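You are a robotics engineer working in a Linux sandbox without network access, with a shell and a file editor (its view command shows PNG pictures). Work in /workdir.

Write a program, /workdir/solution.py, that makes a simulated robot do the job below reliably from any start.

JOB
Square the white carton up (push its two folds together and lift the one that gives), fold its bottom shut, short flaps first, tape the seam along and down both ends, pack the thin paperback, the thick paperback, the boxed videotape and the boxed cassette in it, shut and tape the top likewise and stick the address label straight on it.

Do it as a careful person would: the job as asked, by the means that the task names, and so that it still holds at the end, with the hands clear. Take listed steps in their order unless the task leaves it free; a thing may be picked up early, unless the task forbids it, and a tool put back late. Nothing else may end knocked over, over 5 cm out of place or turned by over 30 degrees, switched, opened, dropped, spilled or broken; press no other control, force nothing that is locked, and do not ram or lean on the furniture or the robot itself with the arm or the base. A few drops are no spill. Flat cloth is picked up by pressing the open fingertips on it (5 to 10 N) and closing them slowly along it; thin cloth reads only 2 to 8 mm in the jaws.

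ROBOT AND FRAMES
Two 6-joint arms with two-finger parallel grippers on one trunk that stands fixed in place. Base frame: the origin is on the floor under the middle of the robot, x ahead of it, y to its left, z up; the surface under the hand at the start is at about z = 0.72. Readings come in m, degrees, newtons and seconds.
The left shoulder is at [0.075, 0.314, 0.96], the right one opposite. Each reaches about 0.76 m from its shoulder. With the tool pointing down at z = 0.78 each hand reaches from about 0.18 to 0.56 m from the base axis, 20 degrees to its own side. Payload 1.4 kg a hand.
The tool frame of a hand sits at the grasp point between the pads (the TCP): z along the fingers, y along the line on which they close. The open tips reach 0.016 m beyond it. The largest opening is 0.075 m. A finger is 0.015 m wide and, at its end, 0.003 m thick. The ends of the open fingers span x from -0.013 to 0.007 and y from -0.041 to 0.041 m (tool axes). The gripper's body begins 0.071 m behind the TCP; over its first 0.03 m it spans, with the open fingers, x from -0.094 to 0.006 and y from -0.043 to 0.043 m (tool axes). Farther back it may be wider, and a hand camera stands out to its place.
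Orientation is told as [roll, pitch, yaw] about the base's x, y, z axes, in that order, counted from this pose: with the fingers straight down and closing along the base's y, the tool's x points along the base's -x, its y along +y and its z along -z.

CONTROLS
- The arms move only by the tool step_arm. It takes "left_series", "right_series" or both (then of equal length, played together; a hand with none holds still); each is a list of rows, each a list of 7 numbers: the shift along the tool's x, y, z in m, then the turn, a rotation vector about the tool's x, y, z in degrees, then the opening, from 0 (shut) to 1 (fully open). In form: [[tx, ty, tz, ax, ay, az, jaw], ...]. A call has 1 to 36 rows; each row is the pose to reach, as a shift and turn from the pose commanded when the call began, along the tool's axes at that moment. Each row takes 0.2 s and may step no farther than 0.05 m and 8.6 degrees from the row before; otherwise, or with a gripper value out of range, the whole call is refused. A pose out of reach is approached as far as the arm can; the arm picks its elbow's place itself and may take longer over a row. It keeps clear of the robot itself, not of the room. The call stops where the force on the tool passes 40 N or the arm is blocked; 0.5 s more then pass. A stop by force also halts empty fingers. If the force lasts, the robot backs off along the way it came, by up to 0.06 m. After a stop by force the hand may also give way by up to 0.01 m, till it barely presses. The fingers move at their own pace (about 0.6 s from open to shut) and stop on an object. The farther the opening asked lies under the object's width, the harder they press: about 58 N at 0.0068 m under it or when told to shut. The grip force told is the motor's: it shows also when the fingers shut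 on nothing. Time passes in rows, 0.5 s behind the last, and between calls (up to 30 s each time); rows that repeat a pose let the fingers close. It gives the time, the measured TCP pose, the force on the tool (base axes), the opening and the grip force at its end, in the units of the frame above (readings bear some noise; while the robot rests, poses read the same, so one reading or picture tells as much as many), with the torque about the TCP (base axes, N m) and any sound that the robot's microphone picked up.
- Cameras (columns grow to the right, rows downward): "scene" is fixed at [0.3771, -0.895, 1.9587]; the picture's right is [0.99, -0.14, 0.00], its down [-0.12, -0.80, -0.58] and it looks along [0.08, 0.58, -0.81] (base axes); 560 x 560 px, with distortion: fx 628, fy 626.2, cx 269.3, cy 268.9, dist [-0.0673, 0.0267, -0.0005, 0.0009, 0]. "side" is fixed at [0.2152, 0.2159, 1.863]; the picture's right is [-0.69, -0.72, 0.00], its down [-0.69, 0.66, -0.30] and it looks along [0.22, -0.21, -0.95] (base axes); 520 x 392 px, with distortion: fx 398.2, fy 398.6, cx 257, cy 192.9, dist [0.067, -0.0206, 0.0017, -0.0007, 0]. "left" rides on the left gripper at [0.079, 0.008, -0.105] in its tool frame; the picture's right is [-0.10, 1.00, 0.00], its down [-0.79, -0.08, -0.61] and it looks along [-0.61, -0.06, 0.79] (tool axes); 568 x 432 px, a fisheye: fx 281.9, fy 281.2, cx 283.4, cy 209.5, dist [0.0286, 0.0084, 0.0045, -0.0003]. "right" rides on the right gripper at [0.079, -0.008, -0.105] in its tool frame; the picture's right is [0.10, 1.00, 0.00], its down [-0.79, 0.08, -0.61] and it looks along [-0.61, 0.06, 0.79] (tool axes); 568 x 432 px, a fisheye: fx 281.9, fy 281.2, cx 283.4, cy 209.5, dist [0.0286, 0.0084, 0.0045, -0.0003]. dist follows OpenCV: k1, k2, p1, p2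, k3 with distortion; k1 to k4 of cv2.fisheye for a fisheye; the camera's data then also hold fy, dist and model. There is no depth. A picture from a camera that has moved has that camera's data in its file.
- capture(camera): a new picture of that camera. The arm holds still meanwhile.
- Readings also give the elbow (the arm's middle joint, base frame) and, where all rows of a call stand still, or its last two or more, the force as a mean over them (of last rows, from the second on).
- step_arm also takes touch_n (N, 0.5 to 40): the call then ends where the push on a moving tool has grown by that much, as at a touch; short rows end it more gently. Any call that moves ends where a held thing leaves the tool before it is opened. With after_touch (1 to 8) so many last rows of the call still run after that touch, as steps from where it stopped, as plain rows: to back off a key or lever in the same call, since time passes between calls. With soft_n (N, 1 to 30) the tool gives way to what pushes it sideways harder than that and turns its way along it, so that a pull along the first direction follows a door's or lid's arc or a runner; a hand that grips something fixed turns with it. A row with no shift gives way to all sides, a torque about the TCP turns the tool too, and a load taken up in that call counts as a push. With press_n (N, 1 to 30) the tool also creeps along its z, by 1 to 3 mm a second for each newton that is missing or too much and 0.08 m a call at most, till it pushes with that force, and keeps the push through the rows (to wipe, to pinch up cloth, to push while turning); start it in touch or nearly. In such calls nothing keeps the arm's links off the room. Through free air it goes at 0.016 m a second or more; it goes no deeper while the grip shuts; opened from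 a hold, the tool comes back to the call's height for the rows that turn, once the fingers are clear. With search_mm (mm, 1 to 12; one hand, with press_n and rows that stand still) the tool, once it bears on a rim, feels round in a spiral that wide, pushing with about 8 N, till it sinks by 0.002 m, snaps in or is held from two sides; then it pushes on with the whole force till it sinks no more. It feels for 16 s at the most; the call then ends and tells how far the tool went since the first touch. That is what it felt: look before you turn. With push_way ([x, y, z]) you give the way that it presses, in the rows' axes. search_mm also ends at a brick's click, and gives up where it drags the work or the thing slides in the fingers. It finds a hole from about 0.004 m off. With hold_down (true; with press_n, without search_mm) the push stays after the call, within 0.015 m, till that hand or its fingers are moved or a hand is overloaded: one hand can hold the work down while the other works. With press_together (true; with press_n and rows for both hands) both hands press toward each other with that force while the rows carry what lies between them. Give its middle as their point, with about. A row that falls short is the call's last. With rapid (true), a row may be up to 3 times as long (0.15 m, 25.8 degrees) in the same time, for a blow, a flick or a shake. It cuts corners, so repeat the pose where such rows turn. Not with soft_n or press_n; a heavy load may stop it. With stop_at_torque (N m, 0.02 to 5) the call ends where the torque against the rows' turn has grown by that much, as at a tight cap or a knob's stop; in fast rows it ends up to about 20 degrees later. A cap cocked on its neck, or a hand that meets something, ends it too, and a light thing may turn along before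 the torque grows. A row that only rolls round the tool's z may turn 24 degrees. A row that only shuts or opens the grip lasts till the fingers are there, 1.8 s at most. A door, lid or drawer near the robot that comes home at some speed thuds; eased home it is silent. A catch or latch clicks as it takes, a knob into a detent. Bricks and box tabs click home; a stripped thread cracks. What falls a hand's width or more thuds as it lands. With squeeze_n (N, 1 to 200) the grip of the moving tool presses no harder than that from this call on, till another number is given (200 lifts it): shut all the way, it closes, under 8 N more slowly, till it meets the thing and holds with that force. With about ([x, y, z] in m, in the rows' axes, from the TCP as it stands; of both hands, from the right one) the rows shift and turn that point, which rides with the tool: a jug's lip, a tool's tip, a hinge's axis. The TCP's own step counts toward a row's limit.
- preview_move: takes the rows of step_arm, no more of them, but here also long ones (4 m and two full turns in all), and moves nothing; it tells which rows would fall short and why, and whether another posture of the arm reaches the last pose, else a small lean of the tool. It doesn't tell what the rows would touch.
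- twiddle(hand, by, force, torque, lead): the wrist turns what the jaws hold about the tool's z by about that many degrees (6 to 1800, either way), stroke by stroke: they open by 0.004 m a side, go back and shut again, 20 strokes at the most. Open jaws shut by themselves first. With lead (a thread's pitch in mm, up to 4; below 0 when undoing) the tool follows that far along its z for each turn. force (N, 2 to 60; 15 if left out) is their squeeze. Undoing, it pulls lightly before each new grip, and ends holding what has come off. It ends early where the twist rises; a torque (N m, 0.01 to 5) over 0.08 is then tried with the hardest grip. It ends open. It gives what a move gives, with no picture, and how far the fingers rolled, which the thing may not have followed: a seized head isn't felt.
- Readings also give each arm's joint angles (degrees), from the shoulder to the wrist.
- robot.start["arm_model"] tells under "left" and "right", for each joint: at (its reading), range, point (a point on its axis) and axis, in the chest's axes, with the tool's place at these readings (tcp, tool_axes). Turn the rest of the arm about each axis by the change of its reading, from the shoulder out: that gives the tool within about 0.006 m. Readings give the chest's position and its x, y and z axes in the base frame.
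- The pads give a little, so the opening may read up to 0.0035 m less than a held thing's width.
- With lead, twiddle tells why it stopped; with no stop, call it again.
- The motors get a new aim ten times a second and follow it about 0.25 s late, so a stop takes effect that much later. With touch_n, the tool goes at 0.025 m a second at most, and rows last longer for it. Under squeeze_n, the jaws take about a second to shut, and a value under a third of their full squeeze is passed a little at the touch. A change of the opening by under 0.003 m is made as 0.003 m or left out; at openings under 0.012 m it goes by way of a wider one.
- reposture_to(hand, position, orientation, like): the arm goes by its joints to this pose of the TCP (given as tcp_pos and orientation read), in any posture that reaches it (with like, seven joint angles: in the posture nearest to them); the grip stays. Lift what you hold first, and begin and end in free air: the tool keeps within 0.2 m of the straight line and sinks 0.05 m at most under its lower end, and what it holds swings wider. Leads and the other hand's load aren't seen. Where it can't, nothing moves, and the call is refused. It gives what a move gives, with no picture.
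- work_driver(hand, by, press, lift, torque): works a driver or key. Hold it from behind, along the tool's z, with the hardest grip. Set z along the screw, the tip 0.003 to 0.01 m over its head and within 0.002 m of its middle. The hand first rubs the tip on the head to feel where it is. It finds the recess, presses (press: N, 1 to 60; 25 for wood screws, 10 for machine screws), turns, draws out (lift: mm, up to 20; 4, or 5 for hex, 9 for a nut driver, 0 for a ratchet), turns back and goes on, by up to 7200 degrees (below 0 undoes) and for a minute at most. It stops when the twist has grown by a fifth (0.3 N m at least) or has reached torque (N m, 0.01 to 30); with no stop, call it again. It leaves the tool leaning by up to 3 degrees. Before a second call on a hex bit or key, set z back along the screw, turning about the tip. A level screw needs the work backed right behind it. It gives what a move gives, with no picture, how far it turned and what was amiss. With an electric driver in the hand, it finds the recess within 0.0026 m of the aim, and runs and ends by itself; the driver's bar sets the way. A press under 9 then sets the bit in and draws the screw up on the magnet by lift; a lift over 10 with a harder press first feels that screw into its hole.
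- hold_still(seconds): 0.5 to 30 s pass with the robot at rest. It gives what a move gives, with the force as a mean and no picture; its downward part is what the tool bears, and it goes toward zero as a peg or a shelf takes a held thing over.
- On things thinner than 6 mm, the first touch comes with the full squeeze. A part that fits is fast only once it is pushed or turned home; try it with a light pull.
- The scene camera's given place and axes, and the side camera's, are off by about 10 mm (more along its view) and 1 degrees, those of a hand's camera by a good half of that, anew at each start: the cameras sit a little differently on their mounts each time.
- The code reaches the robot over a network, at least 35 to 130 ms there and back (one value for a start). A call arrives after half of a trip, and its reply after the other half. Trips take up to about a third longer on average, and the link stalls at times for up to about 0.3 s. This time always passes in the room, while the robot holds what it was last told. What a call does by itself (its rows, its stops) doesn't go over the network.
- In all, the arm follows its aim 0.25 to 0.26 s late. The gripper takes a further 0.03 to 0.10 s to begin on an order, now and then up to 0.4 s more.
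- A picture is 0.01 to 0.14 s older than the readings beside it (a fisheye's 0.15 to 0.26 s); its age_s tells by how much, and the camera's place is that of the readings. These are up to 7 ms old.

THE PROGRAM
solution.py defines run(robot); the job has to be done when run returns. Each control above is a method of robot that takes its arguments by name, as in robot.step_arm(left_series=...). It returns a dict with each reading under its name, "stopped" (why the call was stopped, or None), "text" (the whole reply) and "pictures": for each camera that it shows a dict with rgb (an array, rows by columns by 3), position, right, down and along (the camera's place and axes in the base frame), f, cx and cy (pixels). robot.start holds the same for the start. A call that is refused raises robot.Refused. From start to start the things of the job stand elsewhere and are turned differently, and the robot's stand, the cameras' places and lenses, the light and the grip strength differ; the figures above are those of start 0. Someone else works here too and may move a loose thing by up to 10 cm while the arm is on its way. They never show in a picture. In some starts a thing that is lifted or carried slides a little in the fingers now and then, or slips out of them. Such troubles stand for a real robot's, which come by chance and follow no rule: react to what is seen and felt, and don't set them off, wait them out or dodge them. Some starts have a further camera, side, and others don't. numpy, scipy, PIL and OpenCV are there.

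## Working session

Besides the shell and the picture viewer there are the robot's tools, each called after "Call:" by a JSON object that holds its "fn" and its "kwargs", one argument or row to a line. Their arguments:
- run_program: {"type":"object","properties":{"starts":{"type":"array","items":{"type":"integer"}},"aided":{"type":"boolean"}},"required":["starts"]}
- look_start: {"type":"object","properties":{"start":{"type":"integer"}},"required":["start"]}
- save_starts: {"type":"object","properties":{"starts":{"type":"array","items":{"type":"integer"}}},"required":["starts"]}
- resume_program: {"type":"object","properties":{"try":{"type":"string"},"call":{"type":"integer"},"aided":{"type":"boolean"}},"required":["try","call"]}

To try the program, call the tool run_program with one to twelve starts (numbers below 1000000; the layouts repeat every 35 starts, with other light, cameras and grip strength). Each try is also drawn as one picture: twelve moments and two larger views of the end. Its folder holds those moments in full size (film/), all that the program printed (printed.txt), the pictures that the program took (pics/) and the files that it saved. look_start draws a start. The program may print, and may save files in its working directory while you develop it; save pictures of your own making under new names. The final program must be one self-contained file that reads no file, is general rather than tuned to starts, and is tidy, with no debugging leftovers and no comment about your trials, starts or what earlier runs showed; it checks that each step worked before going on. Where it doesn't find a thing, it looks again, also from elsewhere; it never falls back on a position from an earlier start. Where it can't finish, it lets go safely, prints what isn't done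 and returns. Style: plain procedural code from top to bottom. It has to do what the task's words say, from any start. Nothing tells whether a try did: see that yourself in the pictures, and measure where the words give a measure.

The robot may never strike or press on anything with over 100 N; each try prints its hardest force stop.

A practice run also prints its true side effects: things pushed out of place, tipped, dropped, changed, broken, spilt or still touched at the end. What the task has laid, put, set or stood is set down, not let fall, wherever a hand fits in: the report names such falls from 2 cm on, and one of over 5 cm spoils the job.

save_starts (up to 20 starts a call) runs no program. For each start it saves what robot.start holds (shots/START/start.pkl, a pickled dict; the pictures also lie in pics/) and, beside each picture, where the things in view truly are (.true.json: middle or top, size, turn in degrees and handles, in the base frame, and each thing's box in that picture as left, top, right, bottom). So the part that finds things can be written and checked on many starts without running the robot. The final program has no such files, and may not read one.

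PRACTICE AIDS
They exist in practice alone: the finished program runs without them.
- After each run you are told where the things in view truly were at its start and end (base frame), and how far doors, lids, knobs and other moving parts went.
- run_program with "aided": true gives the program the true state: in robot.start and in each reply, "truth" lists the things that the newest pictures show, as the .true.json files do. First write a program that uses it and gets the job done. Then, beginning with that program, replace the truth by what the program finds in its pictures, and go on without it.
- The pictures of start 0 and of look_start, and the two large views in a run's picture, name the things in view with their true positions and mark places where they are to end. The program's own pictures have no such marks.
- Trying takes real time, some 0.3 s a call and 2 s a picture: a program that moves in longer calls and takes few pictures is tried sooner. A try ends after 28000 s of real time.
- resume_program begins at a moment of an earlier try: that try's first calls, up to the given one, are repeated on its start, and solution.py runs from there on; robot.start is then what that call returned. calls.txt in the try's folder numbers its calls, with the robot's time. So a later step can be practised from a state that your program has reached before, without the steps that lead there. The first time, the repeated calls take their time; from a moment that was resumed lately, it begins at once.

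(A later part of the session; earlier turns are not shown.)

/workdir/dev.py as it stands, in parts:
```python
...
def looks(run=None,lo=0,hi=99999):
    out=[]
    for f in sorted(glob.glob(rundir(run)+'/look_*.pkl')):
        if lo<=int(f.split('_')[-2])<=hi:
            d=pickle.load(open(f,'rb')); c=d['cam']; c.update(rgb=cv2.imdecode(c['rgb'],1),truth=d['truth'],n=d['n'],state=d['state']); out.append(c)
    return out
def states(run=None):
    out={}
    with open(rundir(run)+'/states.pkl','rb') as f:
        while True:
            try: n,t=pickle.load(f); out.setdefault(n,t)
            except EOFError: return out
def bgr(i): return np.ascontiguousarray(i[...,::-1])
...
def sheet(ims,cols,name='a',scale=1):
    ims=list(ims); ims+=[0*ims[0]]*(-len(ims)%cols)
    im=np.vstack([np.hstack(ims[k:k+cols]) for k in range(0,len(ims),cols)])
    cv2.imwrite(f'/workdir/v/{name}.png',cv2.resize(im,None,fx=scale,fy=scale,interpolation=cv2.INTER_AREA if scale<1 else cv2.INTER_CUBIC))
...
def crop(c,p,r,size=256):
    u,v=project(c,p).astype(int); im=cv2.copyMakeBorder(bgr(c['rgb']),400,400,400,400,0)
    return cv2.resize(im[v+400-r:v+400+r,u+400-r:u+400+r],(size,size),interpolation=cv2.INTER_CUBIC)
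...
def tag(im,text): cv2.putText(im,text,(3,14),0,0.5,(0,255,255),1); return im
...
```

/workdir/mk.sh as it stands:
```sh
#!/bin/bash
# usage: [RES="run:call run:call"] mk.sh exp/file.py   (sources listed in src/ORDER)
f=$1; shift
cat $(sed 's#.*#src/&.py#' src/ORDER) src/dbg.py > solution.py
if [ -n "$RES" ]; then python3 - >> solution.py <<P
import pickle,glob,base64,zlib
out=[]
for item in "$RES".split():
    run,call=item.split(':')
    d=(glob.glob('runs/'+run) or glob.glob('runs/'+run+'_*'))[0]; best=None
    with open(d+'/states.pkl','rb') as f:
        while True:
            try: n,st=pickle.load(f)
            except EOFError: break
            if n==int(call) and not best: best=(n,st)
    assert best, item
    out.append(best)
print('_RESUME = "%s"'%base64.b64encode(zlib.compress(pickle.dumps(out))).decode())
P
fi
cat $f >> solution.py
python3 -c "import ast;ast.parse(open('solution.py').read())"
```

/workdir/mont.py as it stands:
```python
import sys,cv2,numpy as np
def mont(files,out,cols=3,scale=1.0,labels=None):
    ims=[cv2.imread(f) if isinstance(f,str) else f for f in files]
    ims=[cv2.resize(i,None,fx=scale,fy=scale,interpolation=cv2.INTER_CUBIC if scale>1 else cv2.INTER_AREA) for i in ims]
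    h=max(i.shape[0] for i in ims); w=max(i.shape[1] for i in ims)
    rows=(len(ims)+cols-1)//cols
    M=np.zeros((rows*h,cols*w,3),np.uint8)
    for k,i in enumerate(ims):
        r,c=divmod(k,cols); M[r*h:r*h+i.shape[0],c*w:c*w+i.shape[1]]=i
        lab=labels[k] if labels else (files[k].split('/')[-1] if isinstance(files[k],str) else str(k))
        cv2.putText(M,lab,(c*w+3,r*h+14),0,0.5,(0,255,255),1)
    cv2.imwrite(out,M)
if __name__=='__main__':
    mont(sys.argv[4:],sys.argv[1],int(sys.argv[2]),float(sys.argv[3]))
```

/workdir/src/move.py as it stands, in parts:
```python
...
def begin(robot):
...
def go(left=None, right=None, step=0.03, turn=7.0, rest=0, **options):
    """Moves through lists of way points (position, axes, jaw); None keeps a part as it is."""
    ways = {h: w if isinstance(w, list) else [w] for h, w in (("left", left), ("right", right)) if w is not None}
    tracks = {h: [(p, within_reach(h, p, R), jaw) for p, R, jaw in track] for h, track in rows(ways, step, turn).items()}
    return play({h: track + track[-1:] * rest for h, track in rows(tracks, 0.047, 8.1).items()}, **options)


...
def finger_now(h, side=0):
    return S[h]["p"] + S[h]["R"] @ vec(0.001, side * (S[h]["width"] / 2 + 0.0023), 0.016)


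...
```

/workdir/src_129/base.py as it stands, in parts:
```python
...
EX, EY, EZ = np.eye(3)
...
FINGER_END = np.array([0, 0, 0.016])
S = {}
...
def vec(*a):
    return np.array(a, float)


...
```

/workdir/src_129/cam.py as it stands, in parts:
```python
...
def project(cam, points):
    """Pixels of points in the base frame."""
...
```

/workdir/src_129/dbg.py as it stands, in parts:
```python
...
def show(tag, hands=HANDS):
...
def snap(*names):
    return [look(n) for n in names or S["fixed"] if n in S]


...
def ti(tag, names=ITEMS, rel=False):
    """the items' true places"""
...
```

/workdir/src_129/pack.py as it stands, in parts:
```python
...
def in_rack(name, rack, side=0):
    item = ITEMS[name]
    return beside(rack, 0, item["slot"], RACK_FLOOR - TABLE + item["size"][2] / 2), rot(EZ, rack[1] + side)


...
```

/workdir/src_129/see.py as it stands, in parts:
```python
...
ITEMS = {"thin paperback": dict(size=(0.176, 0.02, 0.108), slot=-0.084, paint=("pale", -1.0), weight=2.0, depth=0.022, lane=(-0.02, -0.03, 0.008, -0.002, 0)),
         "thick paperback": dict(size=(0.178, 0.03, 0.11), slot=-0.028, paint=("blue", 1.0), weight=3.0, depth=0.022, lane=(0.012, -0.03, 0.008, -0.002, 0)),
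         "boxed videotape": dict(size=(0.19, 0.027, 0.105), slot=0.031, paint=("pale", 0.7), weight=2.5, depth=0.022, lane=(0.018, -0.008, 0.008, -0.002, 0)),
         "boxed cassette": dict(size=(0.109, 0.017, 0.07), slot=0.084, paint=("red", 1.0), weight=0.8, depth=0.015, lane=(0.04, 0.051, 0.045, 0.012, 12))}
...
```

```bash
cd /workdir; RES="129_start165:184" ./mk.sh src/main.py; awk '/mark stand the carton on its bottom/{f=1} f' runs/129_start134/log.txt | cut -c1-200 | grep -v "^   L " | head -70
```

```text
#### mark stand the carton on its bottom call 422 t 627.7
   find rack [0.394 0.402] -78.8 0.85
   bring 0 1.0
   !! call 437 step_arm stopped in row 8 (left hand): the force on the tool passed its limit at 46 N (the readings are from after the stop); the commanded pose is now the mea
   gripped thin paperback 0.019 [-1.  0. 17.] [0. 1. 0.]
   in hand 0.9487
   in hand 0.8423
   [over] t=656.3 n=446 at [450. -16. 784.] az 132.2 sh 90 fl [1. 2. 2. 5.] seen 0.91 | err [-0. -1. -1.] 0.6 tilt 90 | b90 l89
   I over n=446: thin [ -9. -19. 293.] y-7 t88
      held [ -9. -22. 294.] 14
#### mark over call 446 t 656.3
   I off n=458: thin [-13. -25.  56.] y-10 t90
#### mark pack the thin paperback call 458 t 673.1
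   bring 0 1.0
   gripped thick paperback 0.0299 [ 1.  2. -2.] [-0. -0.  0.]
   in hand 0.8574
   in hand 0.4824
   slid 0.5129 [-0.  0. -0.] [0. 0. 0.]
   [over] t=699.9 n=482 at [449. -15. 783.] az 132.5 sh 90 fl [1. 2. 2. 3.] seen 0.94 | err [ 1. -1. -3.] 1.0 tilt 90 | l89
   I over n=482: thick [  1.  10. 293.] y-9 t88
      held [  3.   9. 293.] 14
#### mark over call 482 t 699.9
   I off n=494: thin [-15. -54.  58.] y-20 t90 thick [-12. -28.  59.] y-25 t90
#### mark pack the thick paperback call 494 t 718.6
   find rack [0.392 0.4  ] -78.8 0.48
   bring 0 1.0
   !! call 510 step_arm stopped in row 4 (left hand): the force on the tool passed its limit at 43 N (the readings are from after the stop); the commanded pose is now the mea
   gripped boxed videotape 0.0 [-4.  3. 22.] [1. 3. 0.]
   find rack [0.396 0.401] -79.5 0.52
   along boxed videotape [-1. -4.  0.] 0.6923
   !! call 521 step_arm stopped in row 8 (left hand): the force on the tool passed its limit at 42 N (the readings are from after the stop); the commanded pose is now the mea
   gripped boxed videotape 0.0 [ 1. -3. 25.] [-0.  1. -0.]
   find rack [0.398 0.402] -79.5 0.58
   along boxed videotape [-3. -5.  0.] 0.7943
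   !! call 533 step_arm stopped in row 5 (left hand): the force on the tool passed its limit at 43 N (the readings are from after the stop); the commanded pose is now the mea
   gripped boxed videotape 0.0 [-4. -8. 23.] [-1.  3. -0.]
   find rack [0.398 0.404] -80.0 0.48
   along boxed videotape [-4. -3.  0.] 0.7762
   !! call 545 step_arm stopped in row 3 (left hand): the force on the tool passed its limit at 44 N (the readings are from after the stop); the commanded pose is now the mea
   gripped boxed videotape 0.0 [-4. -4. 23.] [-1.  3. -0.]
   find rack [0.4   0.406] -80.2 0.47
   along boxed videotape [-6. -4.  0.] 0.6478
   !! call 557 step_arm stopped in row 3 (left hand): the force on the tool passed its limit at 45 N (the readings are from after the stop); the commanded pose is now the mea
   gripped boxed videotape 0.0 [-6. -3. 22.] [-0.  3. -0.]
   find rack [0.405 0.411] -81.8 0.47
   TROUBLE the boxed videotape is not gripped
   find gun [ 0.277 -0.359] 52.7 0.48
   room at gun 0.0208
   G taken n 574 handle [ 275. -357.  757.] 53.0 0 w 0.0218 grip [17.  0. -4.] true [18. -3. -4.] rot [ 0.  -0.1  0. ] err [-1.  1.  0.] q [ -3.  22. 139.  20.  90. -55.]
   G carried 0.025 n 576 handle [ 371. -289.  785.] 1.0 1 w 0.0218 grip [17.  0. -4.] true [19.  1. -4.] rot [ 0.  -0.2  0.5] err [ 2. -1.  2.] q [  2.  35. 106.  38.  90.   0.]
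```

Call:
{"fn": "resume_program", "kwargs": {
  "try": "129_start165",
  "call": 184,
  "aided": true
}}

```text
start 165: the program ran to its end; ended at 1136 s after 596 calls; force stops 0; side effects: none; picture: runs/130_start165/film.png
truly, at the start (base frame, m): white carton middle [0.39, -0.027, 0.722], turned -93.0 degrees; thin paperback middle [0.417, 0.339, 0.782], turned -60.0 degrees; white carton inside top [0.333, -0.025, 0.798], turned -93.0 degrees; thick paperback middle [0.445, 0.29, 0.783], turned -60.0 degrees; boxed videotape middle [0.475, 0.239, 0.78], turned -60.0 degrees; boxed cassette middle [0.501, 0.193, 0.763], turned -60.0 degrees; address label middle [0.354, -0.523, 0.803], turned -84.0 degrees; label feeder middle [0.38, -0.521, 0.765], turned -84.0 degrees; blue tape gun middle [0.404, -0.376, 0.757], turned 8.0 degrees; taping board middle [0.412, -0.45, 0.724], turned -84.0 degrees; white carton right bottom flap middle [0.284, -0.207, 0.724], turned to -0.0 degrees (shut 90.0, open 0.0); white carton right wall middle [0.381, -0.212, 0.724], turned to 2.0 degrees (shut 90.0, open 0.0); white carton back bottom flap middle [0.281, -0.172, 0.731], turned to 0.0 degrees (shut 90.0, open 0.0); white carton back wall middle [0.383, -0.177, 0.731], turned to 178.0 degrees (shut 90.0, open 0.0); order rack middle [0.459, 0.266, 0.735], turned -60.0 degrees; white carton back top flap middle [0.484, -0.182, 0.731], turned to 0.0 degrees (shut 90.0, open 0.0)
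truly, at the end (base frame, m): white carton middle [0.496, -0.024, 0.785], turned -96.0 degrees; address label middle [0.395, -0.021, 0.85], turned -6.0 degrees; white carton right top flap middle [0.412, -0.089, 0.844], turned to 89.8 degrees (shut 90.0, open 0.0); white carton left top flap middle [0.428, 0.057, 0.844], turned to 89.8 degrees (shut 90.0, open 0.0); white carton right wall middle [0.408, -0.127, 0.785], turned to 89.8 degrees (shut 90.0, open 0.0); white carton back top flap middle [0.381, -0.012, 0.848], turned to 90.2 degrees (shut 90.0, open 0.0); white carton left wall middle [0.432, 0.095, 0.785], turned to 89.8 degrees (shut 90.0, open 0.0); white carton front top flap middle [0.458, -0.02, 0.848], turned to 90.1 degrees (shut 90.0, open 0.0); white carton back wall middle [0.343, -0.008, 0.785], turned to 90.2 degrees (shut 90.0, open 0.0); order rack middle [0.459, 0.266, 0.735], turned -60.0 degrees; blue tape gun middle [0.405, -0.375, 0.757], turned 7.0 degrees; taping board middle [0.412, -0.45, 0.724], turned -84.0 degrees; label feeder middle [0.38, -0.521, 0.765], turned -84.0 degrees
truly, parts that move: white carton right bottom flap turns from 90 (shut) to 0 (open) degrees: -0 at the start, -0.1 to 124.9 on the way, 89.7 at the end; white carton right wall turns from 90 (shut) to 0 (open) degrees: 2 at the start, 2 to 135 on the way, 89.8 at the end; white carton back bottom flap turns from 90 (shut) to 0 (open) degrees: 0 at the start, -14.3 to 90.3 on the way, 90 at the end; white carton back wall turns from 90 (shut) to 0 (open) degrees: 178 at the start, 45 to 178 on the way, 90.2 at the end; white carton back top flap turns from 90 (shut) to 0 (open) degrees: 0 at the start, -1.6 to 90.3 on the way, 90.2 at the end; white carton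 left bottom flap turns from 90 (shut) to 0 (open) degrees: 0 at the start, -0.9 to 106.4 on the way, 89.7 at the end; white carton front bottom flap turns from 90 (shut) to 0 (open) degrees: 0 at the start, -1.5 to 90.3 on the way, 90.1 at the end; white carton left wall turns from 90 (shut) to 0 (open) degrees: 2 at the start, 2 to 135 on the way, 89.8 at the end
The carton is packed, taped and labelled.
```

```bash
cd /workdir; rm -f v/a.png; cat > /tmp/a.py <<'E'
exec(open('dev.py').read())
r='129_start134'
L=[c for c in looks(r,423,560) if c['name']=='left']
ims=[]
for c in L:
    S.clear(); S.update(c['state']); S['left']=c['state']['left']
    print(c['n'],S['left']['p'].round(3),S['left']['q'].round(),S['left']['width'])
    im=bgr(c['rgb']).copy()
    for name in S['racked']:
        at,R=in_rack(name,S['rack']); size=np.array(ITEMS[name]['size'])
        P=np.array([at+R@(size/2*vec(x,y,1)) for x,y in ((1,1),(-1,1),(-1,-1),(1,-1),(1,1))])
        P=np.vstack([np.linspace(a,b,10) for a,b in zip(P,P[1:])])
        cv2.polylines(im,[np.int32(project(c,P)*16)],False,(0,0,255),1,shift=4)
    ims.append(tag(im,str(c['n'])))
sheet(ims[:9],3,scale=0.85)
E
python3 /tmp/a.py
```

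```text
424 [0.365 0.385 0.967] [-16.  15.  91.  69.  90.   0.] 0.0751
431 [0.299 0.202 1.001] [ 19. -19. 118.  54.  80. -18.] 0.0751
436 [0.307 0.414 0.9  ] [-14.   2. 123.  54. 122.  86.] 0.0401
439 [0.302 0.437 0.845] [-18.   8. 131.  37. 124.  82.] 0.019
441 [0.301 0.432 0.989] [-17.  -2. 106.  73. 124.  83.] 0.019
446 [ 0.5   -0.032  1.092] [34. 38. 39. 56. 80. -8.] 0.019
463 [0.301 0.2   0.997] [ 18. -19. 120.  52.  79. -18.] 0.0303
468 [0.359 0.427 0.896] [-14.  14. 110.  55. 122.  86.] 0.0503
475 [0.358 0.448 0.828] [-17.  21. 118.  38. 123.  83.] 0.0299
477 [0.357 0.445 0.971] [-17.  12.  96.  71. 123.  84.] 0.0299
482 [ 0.472 -0.046  1.072] [38. 33. 52. 50. 82. -5.] 0.0299
496 [0.416 0.397 0.953] [-16.  29.  76.  72.  90.   0.] 0.0748
503 [0.3   0.204 0.998] [ 18. -19. 119.  53.  79. -19.] 0.0748
508 [0.416 0.442 0.892] [-14.  26.  94.  58. 122.  86.] 0.0466
514 [0.415 0.398 0.951] [-16.  29.  76.  72.  90.   1.] 0.0751
520 [0.413 0.442 0.882] [-14.  28.  94.  59. 122.  85.] 0.0469
525 [0.419 0.398 0.962] [-15.  29.  73.  74.  91.   1.] 0.0748
531 [0.416 0.442 0.891] [-14.  28.  92.  60. 122.  85.] 0.0469
537 [0.422 0.397 0.952] [-15.  30.  73.  73.  90.   2.] 0.0751
543 [0.416 0.444 0.883] [-15.  28.  93.  59. 122.  84.] 0.0469
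549 [0.421 0.4   0.954] [-16.  30.  73.  73.  90.   1.] 0.0751
555 [0.419 0.447 0.882] [-15.  29.  93.  58. 122.  84.] 0.0469
```

View /workdir/v/a.png

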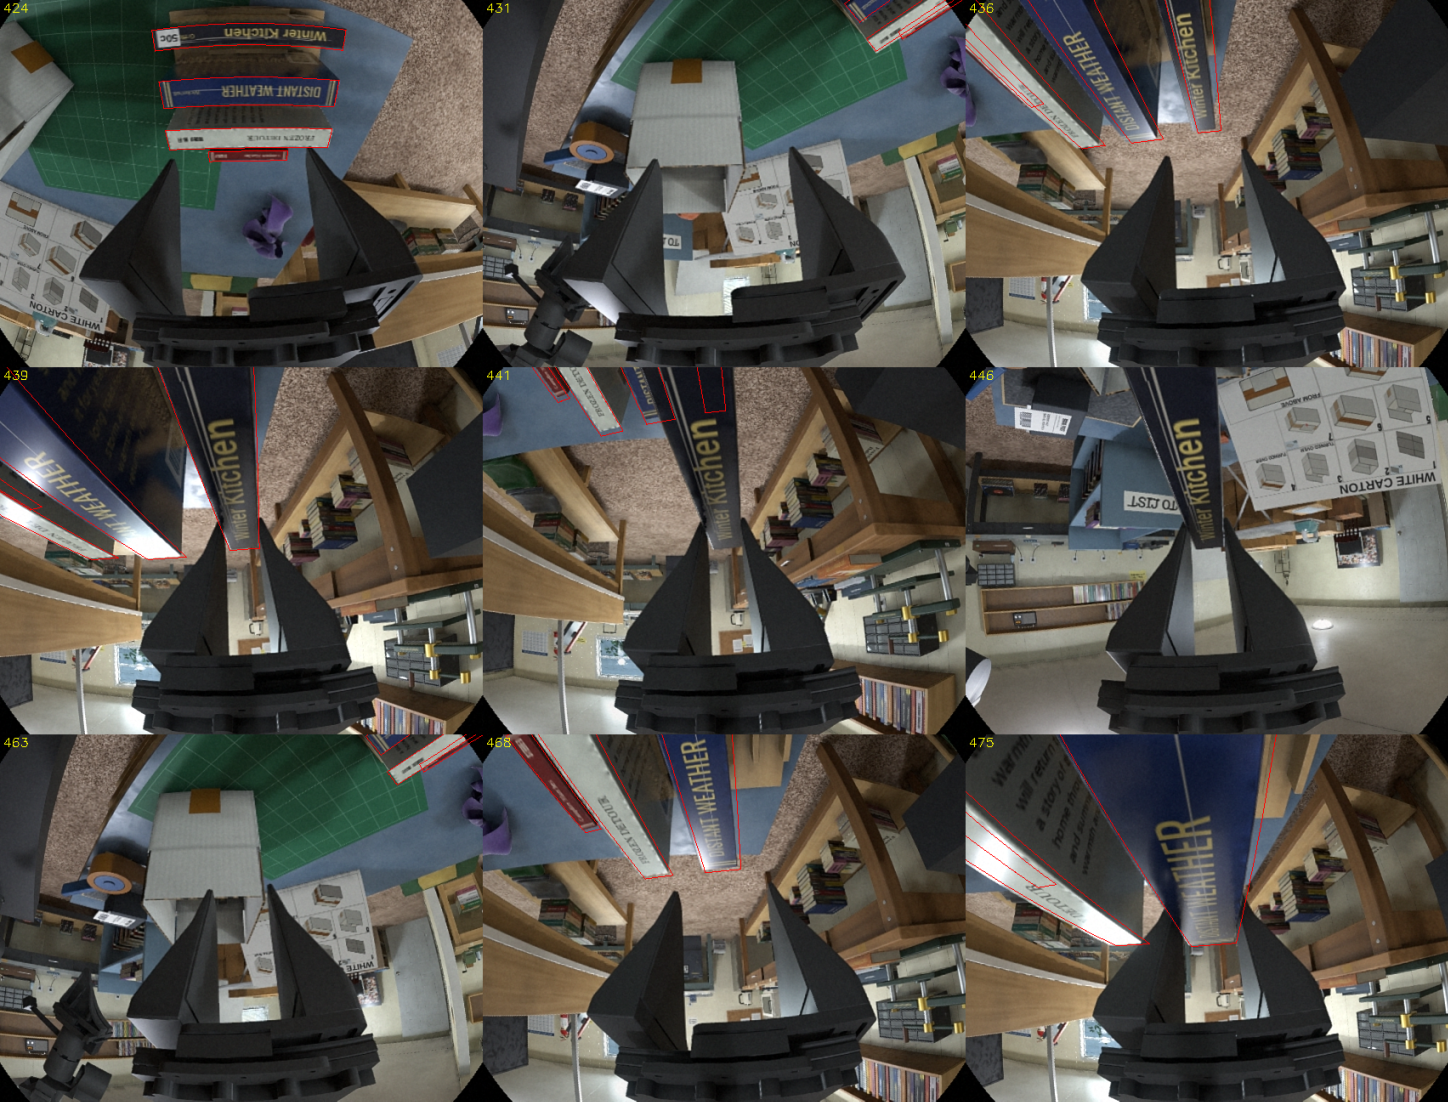

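```bash
cd /workdir; rm -f v/a.png; cat > /tmp/a.py <<'E'
exec(open('dev.py').read())
r='129_start134'
st=states(r)
for n0,name in ((435,'thin paperback'),(467,'thick paperback'),(507,'boxed videotape'),(519,'boxed videotape'),(530,'boxed videotape'),(542,'boxed videotape')):
  print()
  for n in range(n0,n0+8):
    if n not in st: continue
    S.clear(); S.update(st[n]); m=S['left']
    at,R=in_rack(name,S['rack']); top=at+R@vec(0,0,ITEMS[name]['size'][2]/2)
    t=S['truth'].get(name); 
    print(n,'tip',np.round(1000*(finger_now('left')-top)@R),'aim',np.round(1000*(m['aim'][0]+m['aim'][1]@FINGER_END-top)@R),'F',np.round(m['force']@R),'w',m['width'],'q',m['q'].round(),'lag',m['lag'].round(1),(S['last']['stopped'] or '')[:30])
print(st[437]['last']['stopped'])
L=[c for c in looks(r,500,560) if c['name']=='left' and c['n'] in (508,520,531,543)]
ims=[]
for c in L:
    S.clear(); S.update(c['state'])
    im=bgr(c['rgb']).copy()
    for name in S['racked']:
        at,R=in_rack(name,S['rack']); size=np.array(ITEMS[name]['size'])
        P=np.array([at+R@(size/2*vec(x,y,1)) for x,y in ((1,1),(-1,1),(-1,-1),(1,-1),(1,1))])
        P=np.vstack([np.linspace(a,b,10) for a,b in zip(P,P[1:])])
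        cv2.polylines(im,[np.int32(project(c,P)*16)],False,(0,0,255),1,shift=4)
    for s in (-1,1): cv2.circle(im,tuple(np.int32(project(c,finger_now('left',s)))),2,(0,255,0),-1)
    ims.append(tag(cv2.resize(im[:260,130:430],None,fx=2,fy=2),str(c['n'])))
sheet(ims[:9],2)
E
python3 /tmp/a.py
```

```text
435 tip [-37.   1.  50.] aim [-40.   0.  48.] F [ 1. -2.  2.] w 0.0401 q [-14.   2. 123.  54. 122.  86.] lag [-0.   0.3  0.2 -0.2  0.7  0.7] 
436 tip [-37.   1.  50.] aim [-40.   0.  48.] F [ 1. -2.  2.] w 0.0401 q [-14.   2. 123.  54. 122.  86.] lag [-0.   0.3  0.2 -0.2  0.7  0.7] 
437 tip [-59.   2.  -3.] aim [-60.   2.  -3.] F [ 0. -1.  0.] w 0.0401 q [-18.   7. 131.  37. 124.  82.] lag [0. 0. 0. 0. 0. 0.] stopped in row 8 (left hand): 
438 tip [-60.   0.  -5.] aim [-60.   2.  -3.] F [ 2. -3.  2.] w 0.019 q [-18.   8. 131.  37. 124.  82.] lag [ 0.2 -0.3 -0.1  0.1  0.   0. ] 
439 tip [-60.   0.  -5.] aim [-60.   2.  -3.] F [ 2. -3.  2.] w 0.019 q [-18.   8. 131.  37. 124.  82.] lag [ 0.2 -0.3 -0.1  0.1  0.   0. ] 
440 tip [-56.  -1. 139.] aim [-55.   0. 145.] F [-0. -0. -5.] w 0.019 q [-17.  -2. 106.  73. 124.  83.] lag [ 0.4 -0.2 -0.9  0.9  0.1  0.6] 
441 tip [-56.  -1. 139.] aim [-55.   0. 145.] F [-0. -0. -5.] w 0.019 q [-17.  -2. 106.  73. 124.  83.] lag [ 0.4 -0.2 -0.9  0.9  0.1  0.6] 
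442 tip [456. 109. 244.] aim [457. 105. 239.] F [-6. -5. -6.] w 0.019 q [34. 38. 39. 56. 80. -8.] lag [ 0.3 -0.1  0.3 -0.2  0.  -0.8] 

467 tip [-39.  -2.  44.] aim [-41.  -0.  48.] F [ 0. -2.  1.] w 0.0503 q [-14.  14. 110.  55. 122.  86.] lag [ 0.3 -0.  -0.3  0.5  0.9  1. ] 
468 tip [-39.  -2.  44.] aim [-41.  -0.  48.] F [ 0. -2.  1.] w 0.0503 q [-14.  14. 110.  55. 122.  86.] lag [ 0.3 -0.  -0.3  0.5  0.9  1. ] 
469 tip [-60.  -3. -21.] aim [-61.  -0. -18.] F [-0. -1.  2.] w 0.0503 q [-18.  20. 118.  39. 123.  83.] lag [ 0.1 -0.3 -0.1 -0.5  0.1 -0.6] 
470 tip [-61.  -3. -23.] aim [-61.   3. -19.] F [ 1. -4.  0.] w 0.0503 q [-18.  21. 118.  39. 123.  83.] lag [ 0.3 -0.1 -0.4 -0.3  0.1 -0.3] 
471 tip [-61.   3. -22.] aim [-60.   6. -19.] F [ 1. -5.  1.] w 0.0503 q [-18.  21. 117.  39. 123.  83.] lag [ 0.3 -0.2 -0.2  0.1  0.1 -0.2] 
472 tip [-60.   4. -22.] aim [-60.   4. -19.] F [0. 1. 2.] w 0.0503 q [-17.  21. 117.  39. 123.  83.] lag [ 0.2 -0.5  0.2 -0.1  0.1 -0.2] 
473 tip [-59.  -0. -24.] aim [-60.   2. -19.] F [-0.  4. -1.] w 0.0503 q [-17.  21. 117.  39. 123.  83.] lag [ 0.1 -0.7  0.1 -0.3  0.1 -0.3] 
474 tip [-60.   2. -24.] aim [-60.   2. -19.] F [-1.  6. -0.] w 0.0299 q [-17.  21. 118.  38. 123.  83.] lag [ 0.1 -0.5 -0.2  0.5  0.1 -0.4] 

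507 tip [-44.   1.  45.] aim [-47.   0.  48.] F [-1. -5. -1.] w 0.0466 q [-14.  26.  94.  58. 122.  86.] lag [ 0.2 -0.2  0.1  0.3  1.   0.7] 
508 tip [-44.   1.  45.] aim [-47.   0.  48.] F [-1. -5. -1.] w 0.0466 q [-14.  26.  94.  58. 122.  86.] lag [ 0.2 -0.2  0.1  0.3  1.   0.7] 
509 tip [-65.   2.  -5.] aim [-67.  -0. -18.] F [ 6. -5. 29.] w 0.0462 q [-17.  29. 102.  45. 124.  84.] lag [-0.3  1.3  0.5 -1.6 -0.4 -0.8] 
510 tip [-67.   6.  -1.] aim [-68.   6.  -1.] F [ 4. -4. 15.] w 0.0466 q [-17.  29. 102.  44. 124.  84.] lag [0. 0. 0. 0. 0. 0.] stopped in row 4 (left hand): 
511 tip [-71.   3.   0.] aim [-68.   6.  -1.] F [ 4.  0. 16.] w 0.0 q [-17.  29. 102.  45. 126.  83.] lag [-0.  -0.   0.  -0.4 -1.2  0.3] 
512 tip [-68.   3.  35.] aim [-67.  -0.  48.] F [ 1.  0. -2.] w 0.0476 q [-17.  27.  95.  54. 123.  83.] lag [ 0.1 -1.3 -0.4  1.9 -0.2 -0.5] 
513 tip [  7.  -9. 101.] aim [ 10.  -7. 113.] F [-1.  1.  2.] w 0.0751 q [-16.  29.  76.  72.  90.   1.] lag [ 0.4 -0.6 -1.   1.1 -0.  -0.2] 
514 tip [  7.  -9. 101.] aim [ 10.  -7. 113.] F [-1.  1.  2.] w 0.0751 q [-16.  29.  76.  72.  90.   1.] lag [ 0.4 -0.6 -1.   1.1 -0.  -0.2] 

519 tip [-45.  -7.  35.] aim [-47.   0.  48.] F [-0.  6. -1.] w 0.0469 q [-14.  28.  94.  59. 122.  85.] lag [ 0.3 -1.  -0.5 -0.1  1.   0.8] 
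520 tip [-45.  -7.  35.] aim [-47.   0.  48.] F [-0.  6. -1.] w 0.0469 q [-14.  28.  94.  59. 122.  85.] lag [ 0.3 -1.  -0.5 -0.1  1.   0.8] 
521 tip [-67.   1.   0.] aim [-67.   1.   1.] F [ 2. -1.  8.] w 0.0469 q [-17.  30. 100.  46. 124.  82.] lag [0. 0. 0. 0. 0. 0.] stopped in row 8 (left hand): 
522 tip [-67.  -3.   2.] aim [-67.   1.   1.] F [ 2. -3.  2.] w 0.0 q [-17.  29. 100.  47. 124.  82.] lag [-0.   0.2  0.1 -1.2 -0.2 -0.2] 
523 tip [-68.  -3.  43.] aim [-68.   0.  48.] F [ 1.  0. -3.] w 0.0469 q [-17.  27.  94.  56. 123.  83.] lag [-0.  -0.1 -0.6  0.5 -0.3 -0.5] 
524 tip [  7.  -9. 113.] aim [ 10.  -6. 113.] F [-0. -6. -1.] w 0.0748 q [-15.  29.  73.  74.  91.   1.] lag [ 0.3 -0.3  0.4 -0.7 -0.2 -0.5] 
525 tip [  7.  -9. 113.] aim [ 10.  -6. 113.] F [-0. -6. -1.] w 0.0748 q [-15.  29.  73.  74.  91.   1.] lag [ 0.3 -0.3  0.4 -0.7 -0.2 -0.5] 
526 tip [  7.  -9. 113.] aim [ 10.  -6. 113.] F [-0. -6. -1.] w 0.0748 q [-15.  29.  73.  74.  91.   1.] lag [ 0.3 -0.3  0.4 -0.7 -0.2 -0.5] 

530 tip [-44.  -6.  44.] aim [-47.   0.  48.] F [-1.  2. -1.] w 0.0469 q [-14.  28.  92.  60. 122.  85.] lag [ 0.2 -0.5  0.4 -1.6  1.1  0.3] 
531 tip [-44.  -6.  44.] aim [-47.   0.  48.] F [-1.  2. -1.] w 0.0469 q [-14.  28.  92.  60. 122.  85.] lag [ 0.2 -0.5  0.4 -1.6  1.1  0.3] 
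532 tip [-68.  -1.  -3.] aim [-70.   0. -18.] F [ 7. -3. 27.] w 0.0466 q [-17.  30. 100.  46. 123.  83.] lag [-0.2  1.4  0.6 -2.5 -0.3 -0.9] 
533 tip [-70.   2.  -1.] aim [-71.   2.  -1.] F [ 4. -3. 17.] w 0.0466 q [-17.  30. 100.  45. 124.  82.] lag [0. 0. 0. 0. 0. 0.] stopped in row 5 (left hand): 
534 tip [-74.  -8.   0.] aim [-71.   2.  -1.] F [ 4. -1. 18.] w 0.0 q [-17.  30. 100.  47. 126.  82.] lag [-0.1 -0.   0.  -2.  -1.6  0.4] 
535 tip [-71.  -4.  36.] aim [-70.   0.  48.] F [ 0. -1. -3.] w 0.0473 q [-18.  28.  94.  55. 123.  82.] lag [ 0.2 -0.8 -0.8  1.  -0.1 -0.1] 
536 tip [  9.  -8. 103.] aim [ 10.  -6. 113.] F [-0. -4. -1.] w 0.0751 q [-15.  30.  73.  73.  90.   2.] lag [ 0.3 -0.7 -0.7  0.7 -0.  -0.9] 
537 tip [  9.  -8. 103.] aim [ 10.  -6. 113.] F [-0. -4. -1.] w 0.0751 q [-15.  30.  73.  73.  90.   2.] lag [ 0.3 -0.7 -0.7  0.7 -0.  -0.9] 

542 tip [-44.  -7.  36.] aim [-47.   0.  48.] F [-1.  0. -1.] w 0.0469 q [-15.  28.  93.  59. 122.  84.] lag [ 0.2 -1.1 -0.3 -0.5  1.   0.5] 
543 tip [-44.  -7.  36.] aim [-47.   0.  48.] F [-1.  0. -1.] w 0.0469 q [-15.  28.  93.  59. 122.  84.] lag [ 0.2 -1.1 -0.3 -0.5  1.   0.5] 
544 tip [-69.   0.  -5.] aim [-71.   0. -18.] F [10. -3. 37.] w 0.0462 q [-18.  31.  99.  45. 124.  81.] lag [-0.3  0.9  0.9 -2.5 -0.5 -0.6] 
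545 tip [-70.   2.  -1.] aim [-71.   2.  -0.] F [ 4. -2. 17.] w 0.0469 q [-17.  30. 100.  45. 124.  81.] lag [0. 0. 0. 0. 0. 0.] stopped in row 3 (left hand): 
546 tip [-75.  -4.   1.] aim [-71.   2.  -0.] F [ 3. -1. 16.] w 0.0 q [-17.  31.  99.  47. 126.  80.] lag [-0.  -0.1  0.2 -1.5 -1.5  0.5] 
547 tip [-71.   2.  35.] aim [-71.   0.  48.] F [ 0.  1. -2.] w 0.0476 q [-18.  29.  93.  54. 124.  81.] lag [-0.2 -1.3 -0.4  1.7 -0.6 -0.1] 
548 tip [  8.  -9. 105.] aim [ 11.  -6. 113.] F [ 1. -7. -2.] w 0.0751 q [-16.  30.  73.  73.  90.   1.] lag [ 0.4 -0.5 -0.7  0.6 -0.  -0.5] 
549 tip [  8.  -9. 105.] aim [ 11.  -6. 113.] F [ 1. -7. -2.] w 0.0751 q [-16.  30.  73.  73.  90.   1.] lag [ 0.4 -0.5 -0.7  0.6 -0.  -0.5] 
stopped in row 8 (left hand): the force on the tool passed its limit at 46 N (the readings are from after the stop); the commanded pose is now the measured one
```

View /workdir/v/a.png

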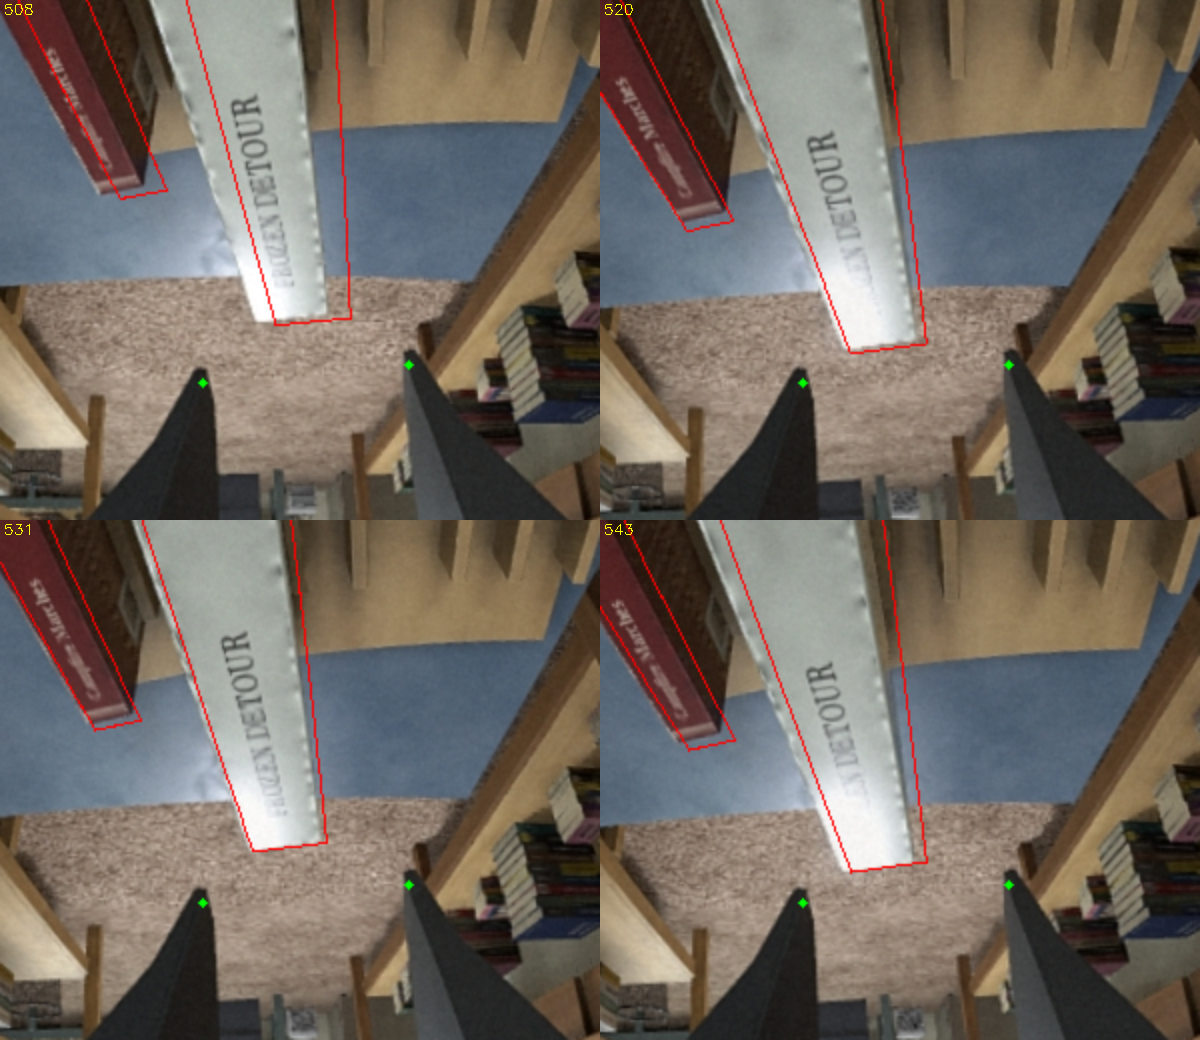

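```bash
cd /workdir; cat exp/res128.py | head -20; cat > exp/peek.py <<'E'


def run(robot):
    begin(robot)
    snap("left", *S["fixed"])
    ti("now"); show("now", ["left"])
    p, R = S["left"]["p"], S["left"]["R"]
    go(left=(p + 0.012 * EZ, R), rest=1)
    snap("left", *S["fixed"]); show("now", ["left"])
    go(left=(p + 0.05 * EZ, R), rest=1)
    snap("left"); show("now", ["left"])
    go(left=(p + 0.012 * EZ, R), rest=1)
    snap("left"); show("now", ["left"])
E
RES="129_start134:532" ./mk.sh exp/peek.py
```

```text
# ---------------------------------------------------------------- the job

def shut_and_tape(end, depth):
    return [(f"crease the near {end} flap", crease_near_flap), (f"fold the short {end} flaps", lambda: fold_three_flaps(depth)),
            (f"fold the long {end} flaps", crease_last_flap), (f"tape the {end}", tape_seam)]


STEPS = [("find the things", find_things), ("square the carton up", square_up), ("stand the carton bottom up", stand_up),
         *shut_and_tape("bottom", 0.024), ("lay the carton down", lay_down), ("stand the carton on its bottom", stand_up),
         *[(f"pack the {name}", pack_next) for name in ITEMS], *shut_and_tape("top", 0.012),
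         ("put the tape gun back", return_gun), ("stick the label on", stick_label)]


def attempt(step):
    """Does a step, and begins it anew as long as that may help."""
    for tries_left in (3, 2, 1, 0):
        try:
            return step()
```

Call:
{"fn": "resume_program", "kwargs": {
  "try": "129_start134",
  "call": 532,
  "aided": true
}}

```text
start 134: the program ran to its end; ended at 770 s after 11 calls; force stops 3, the hardest at 46 N; side effects: none; picture: runs/131_start134/film.png
truly, at the start (base frame, m): white carton middle [0.435, 0.138, 0.722], turned -62.0 degrees; thin paperback middle [0.308, 0.381, 0.782], turned 11.0 degrees; white carton inside top [0.385, 0.112, 0.798], turned -62.0 degrees; thick paperback middle [0.363, 0.392, 0.783], turned 11.0 degrees; boxed videotape middle [0.422, 0.403, 0.78], turned 11.0 degrees; boxed cassette middle [0.474, 0.413, 0.763], turned 11.0 degrees; address label middle [0.391, -0.409, 0.803], turned -90.0 degrees; white carton front bottom flap middle [0.346, 0.091, 0.722], turned to 0.0 degrees (shut 90.0, open 0.0); white carton left bottom flap middle [0.333, 0.124, 0.728], turned to 0.0 degrees (shut 90.0, open 0.0); white carton back bottom flap middle [0.416, -0.041, 0.731], turned to 0.0 degrees (shut 90.0, open 0.0); white carton left wall middle [0.419, 0.169, 0.728], turned to 2.0 degrees (shut 90.0, open 0.0); order rack middle [0.391, 0.397, 0.735], turned 11.0 degrees; white carton back wall middle [0.505, 0.006, 0.731], turned to 178.0 degrees (shut 90.0, open 0.0); white carton left top flap middle [0.505, 0.215, 0.728], turned to 0.0 degrees (shut 90.0, open 0.0); white carton front top flap middle [0.525, 0.186, 0.722], turned to 0.0 degrees (shut 90.0,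 open 0.0); blue tape gun middle [0.455, -0.268, 0.757], turned 2.0 degrees
truly, at the end (base frame, m): white carton middle [0.499, 0.033, 0.785], turned -49.0 degrees; thin paperback middle [0.49, 0.007, 0.781], turned -67.0 degrees; white carton inside top [0.441, -0.017, 0.728], turned -49.0 degrees; thick paperback middle [0.469, -0.008, 0.782], turned -72.0 degrees; boxed videotape middle [0.423, 0.408, 0.78], turned -167.0 degrees; boxed cassette middle [0.476, 0.415, 0.763], turned -166.0 degrees; address label middle [0.391, -0.409, 0.803], turned -90.0 degrees; order rack middle [0.393, 0.399, 0.735], turned 11.0 degrees; white carton back top flap middle [0.384, -0.069, 0.886], turned to 0.0 degrees (shut 90.0, open 0.0); blue tape gun middle [0.305, -0.273, 0.757], turned 52.0 degrees; white carton back wall middle [0.384, -0.069, 0.785], turned to 90.9 degrees (shut 90.0, open 0.0); white carton right top flap middle [0.516, -0.103, 0.882], turned to -1.2 degrees (shut 90.0, open 0.0); white carton left top flap middle [0.368, 0.067, 0.882], turned to 0.0 degrees (shut 90.0, open 0.0); white carton right wall middle [0.515, -0.102, 0.785], turned to 89.1 degrees (shut 90.0, open 0.0); white carton front top flap middle [0.499, 0.034, 0.886], turned to -1.1 degrees (shut 90.0, open 0.0); label feeder middle [0.417, -0.41, 0.765], turned -90.0 degrees
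truly, parts that move: white carton front bottom flap turns from 90 (shut) to 0 (open) degrees: 0 at the start, -4.3 to 90.3 on the way, 90.1 at the end; white carton left bottom flap turns from 90 (shut) to 0 (open) degrees: 0 at the start, -1 to 103.6 on the way, 89.8 at the end; white carton back bottom flap turns from 90 (shut) to 0 (open) degrees: 0 at the start, -26 to 90.3 on the way, 90.1 at the end; white carton left wall turns from 90 (shut) to 0 (open) degrees: 2 at the start, 2 to 135 on the way, 89.1 at the end; white carton back wall turns from 90 (shut) to 0 (open) degrees: 178 at the start, 45 to 178 on the way, 90.9 at the end; white carton left top flap turns from 90 (shut) to 0 (open) degrees: 0 at the start, 0 to 0 on the way, 0 at the end; white carton front top flap turns from 90 (shut) to 0 (open) degrees: 0 at the start, -15.7 to 4.2 on the way, -1.1 at the end; white carton back top flap turns from 90 (shut) to 0 (open) degrees: 0 at the start, -2.6 to 2.5 on the way, 0 at the end
```

```bash
cd /workdir; rm -f v/a.png; cat runs/131_start134/log.txt; cat > /tmp/a.py <<'E'
exec(open('dev.py').read())
r='131_start134'
ims=[]
for c in looks(r):
    S.clear(); S.update(c['state'])
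    if c['name']!='left':
        ims.append(tag(crop(c,vec(0.41,0.44,0.83),50,520),f"{c['n']} {c['name']}")); continue
    im=bgr(c['rgb']).copy()
    for name in S['racked']:
        at,R=in_rack(name,S['rack']); size=np.array(ITEMS[name]['size'])
        P=np.array([at+R@(size/2*vec(x,y,1)) for x,y in ((1,1),(-1,1),(-1,-1),(1,-1),(1,1))])
        P=np.vstack([np.linspace(a,b,10) for a,b in zip(P,P[1:])])
        cv2.polylines(im,[np.int32(project(c,P)*16)],False,(0,0,255),1,shift=4)
    for s in (-1,1): cv2.circle(im,tuple(np.int32(project(c,finger_now('left',s)))),2,(0,255,0),-1)
    ims.append(tag(cv2.resize(im[:260,150:410],None,fx=2,fy=2),str(c['n'])))
sheet(ims[:9],3,scale=0.85)
E
python3 /tmp/a.py
```

```text
   I now n=535: [499.  10. 781.] y-67.0 t90 [478.  -5. 782.] y-72.0 t90 [433. 411. 782.] y-169.0 t97 [481. 418. 763.] y-120.0 t90
[now] t=766.6 
   l p=[0.4167 0.4664 0.8435] err=[-1. -2. 15.] rerr=[ 0. -0.  1.] F=[-2.8 -7.5 26.4] w=0.0466 q=[-17.  30. 100.  46. 123.  83.]
[now] t=767.8 
   l p=[0.4145 0.4666 0.8518] err=[-2.  0. -4.] rerr=[-0.  1.  0.] F=[-0.2 -0.8 -2.2] w=0.0469 q=[-17.  30.  98.  49. 123.  83.]
[now] t=769.2 
   l p=[0.4147 0.4657 0.8906] err=[-2. -1. -3.] rerr=[-0.  1.  0.] F=[ 0.7  0.2 -2.8] w=0.0469 q=[-17.  27.  93.  57. 123.  83.]
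[now] t=770.4 
   l p=[0.411  0.4652 0.8575] err=[-6. -1.  2.] rerr=[-0.  1.  0.] F=[0.4 0.  2.3] w=0.0469 q=[-17.  29.  98.  50. 123.  83.]
```

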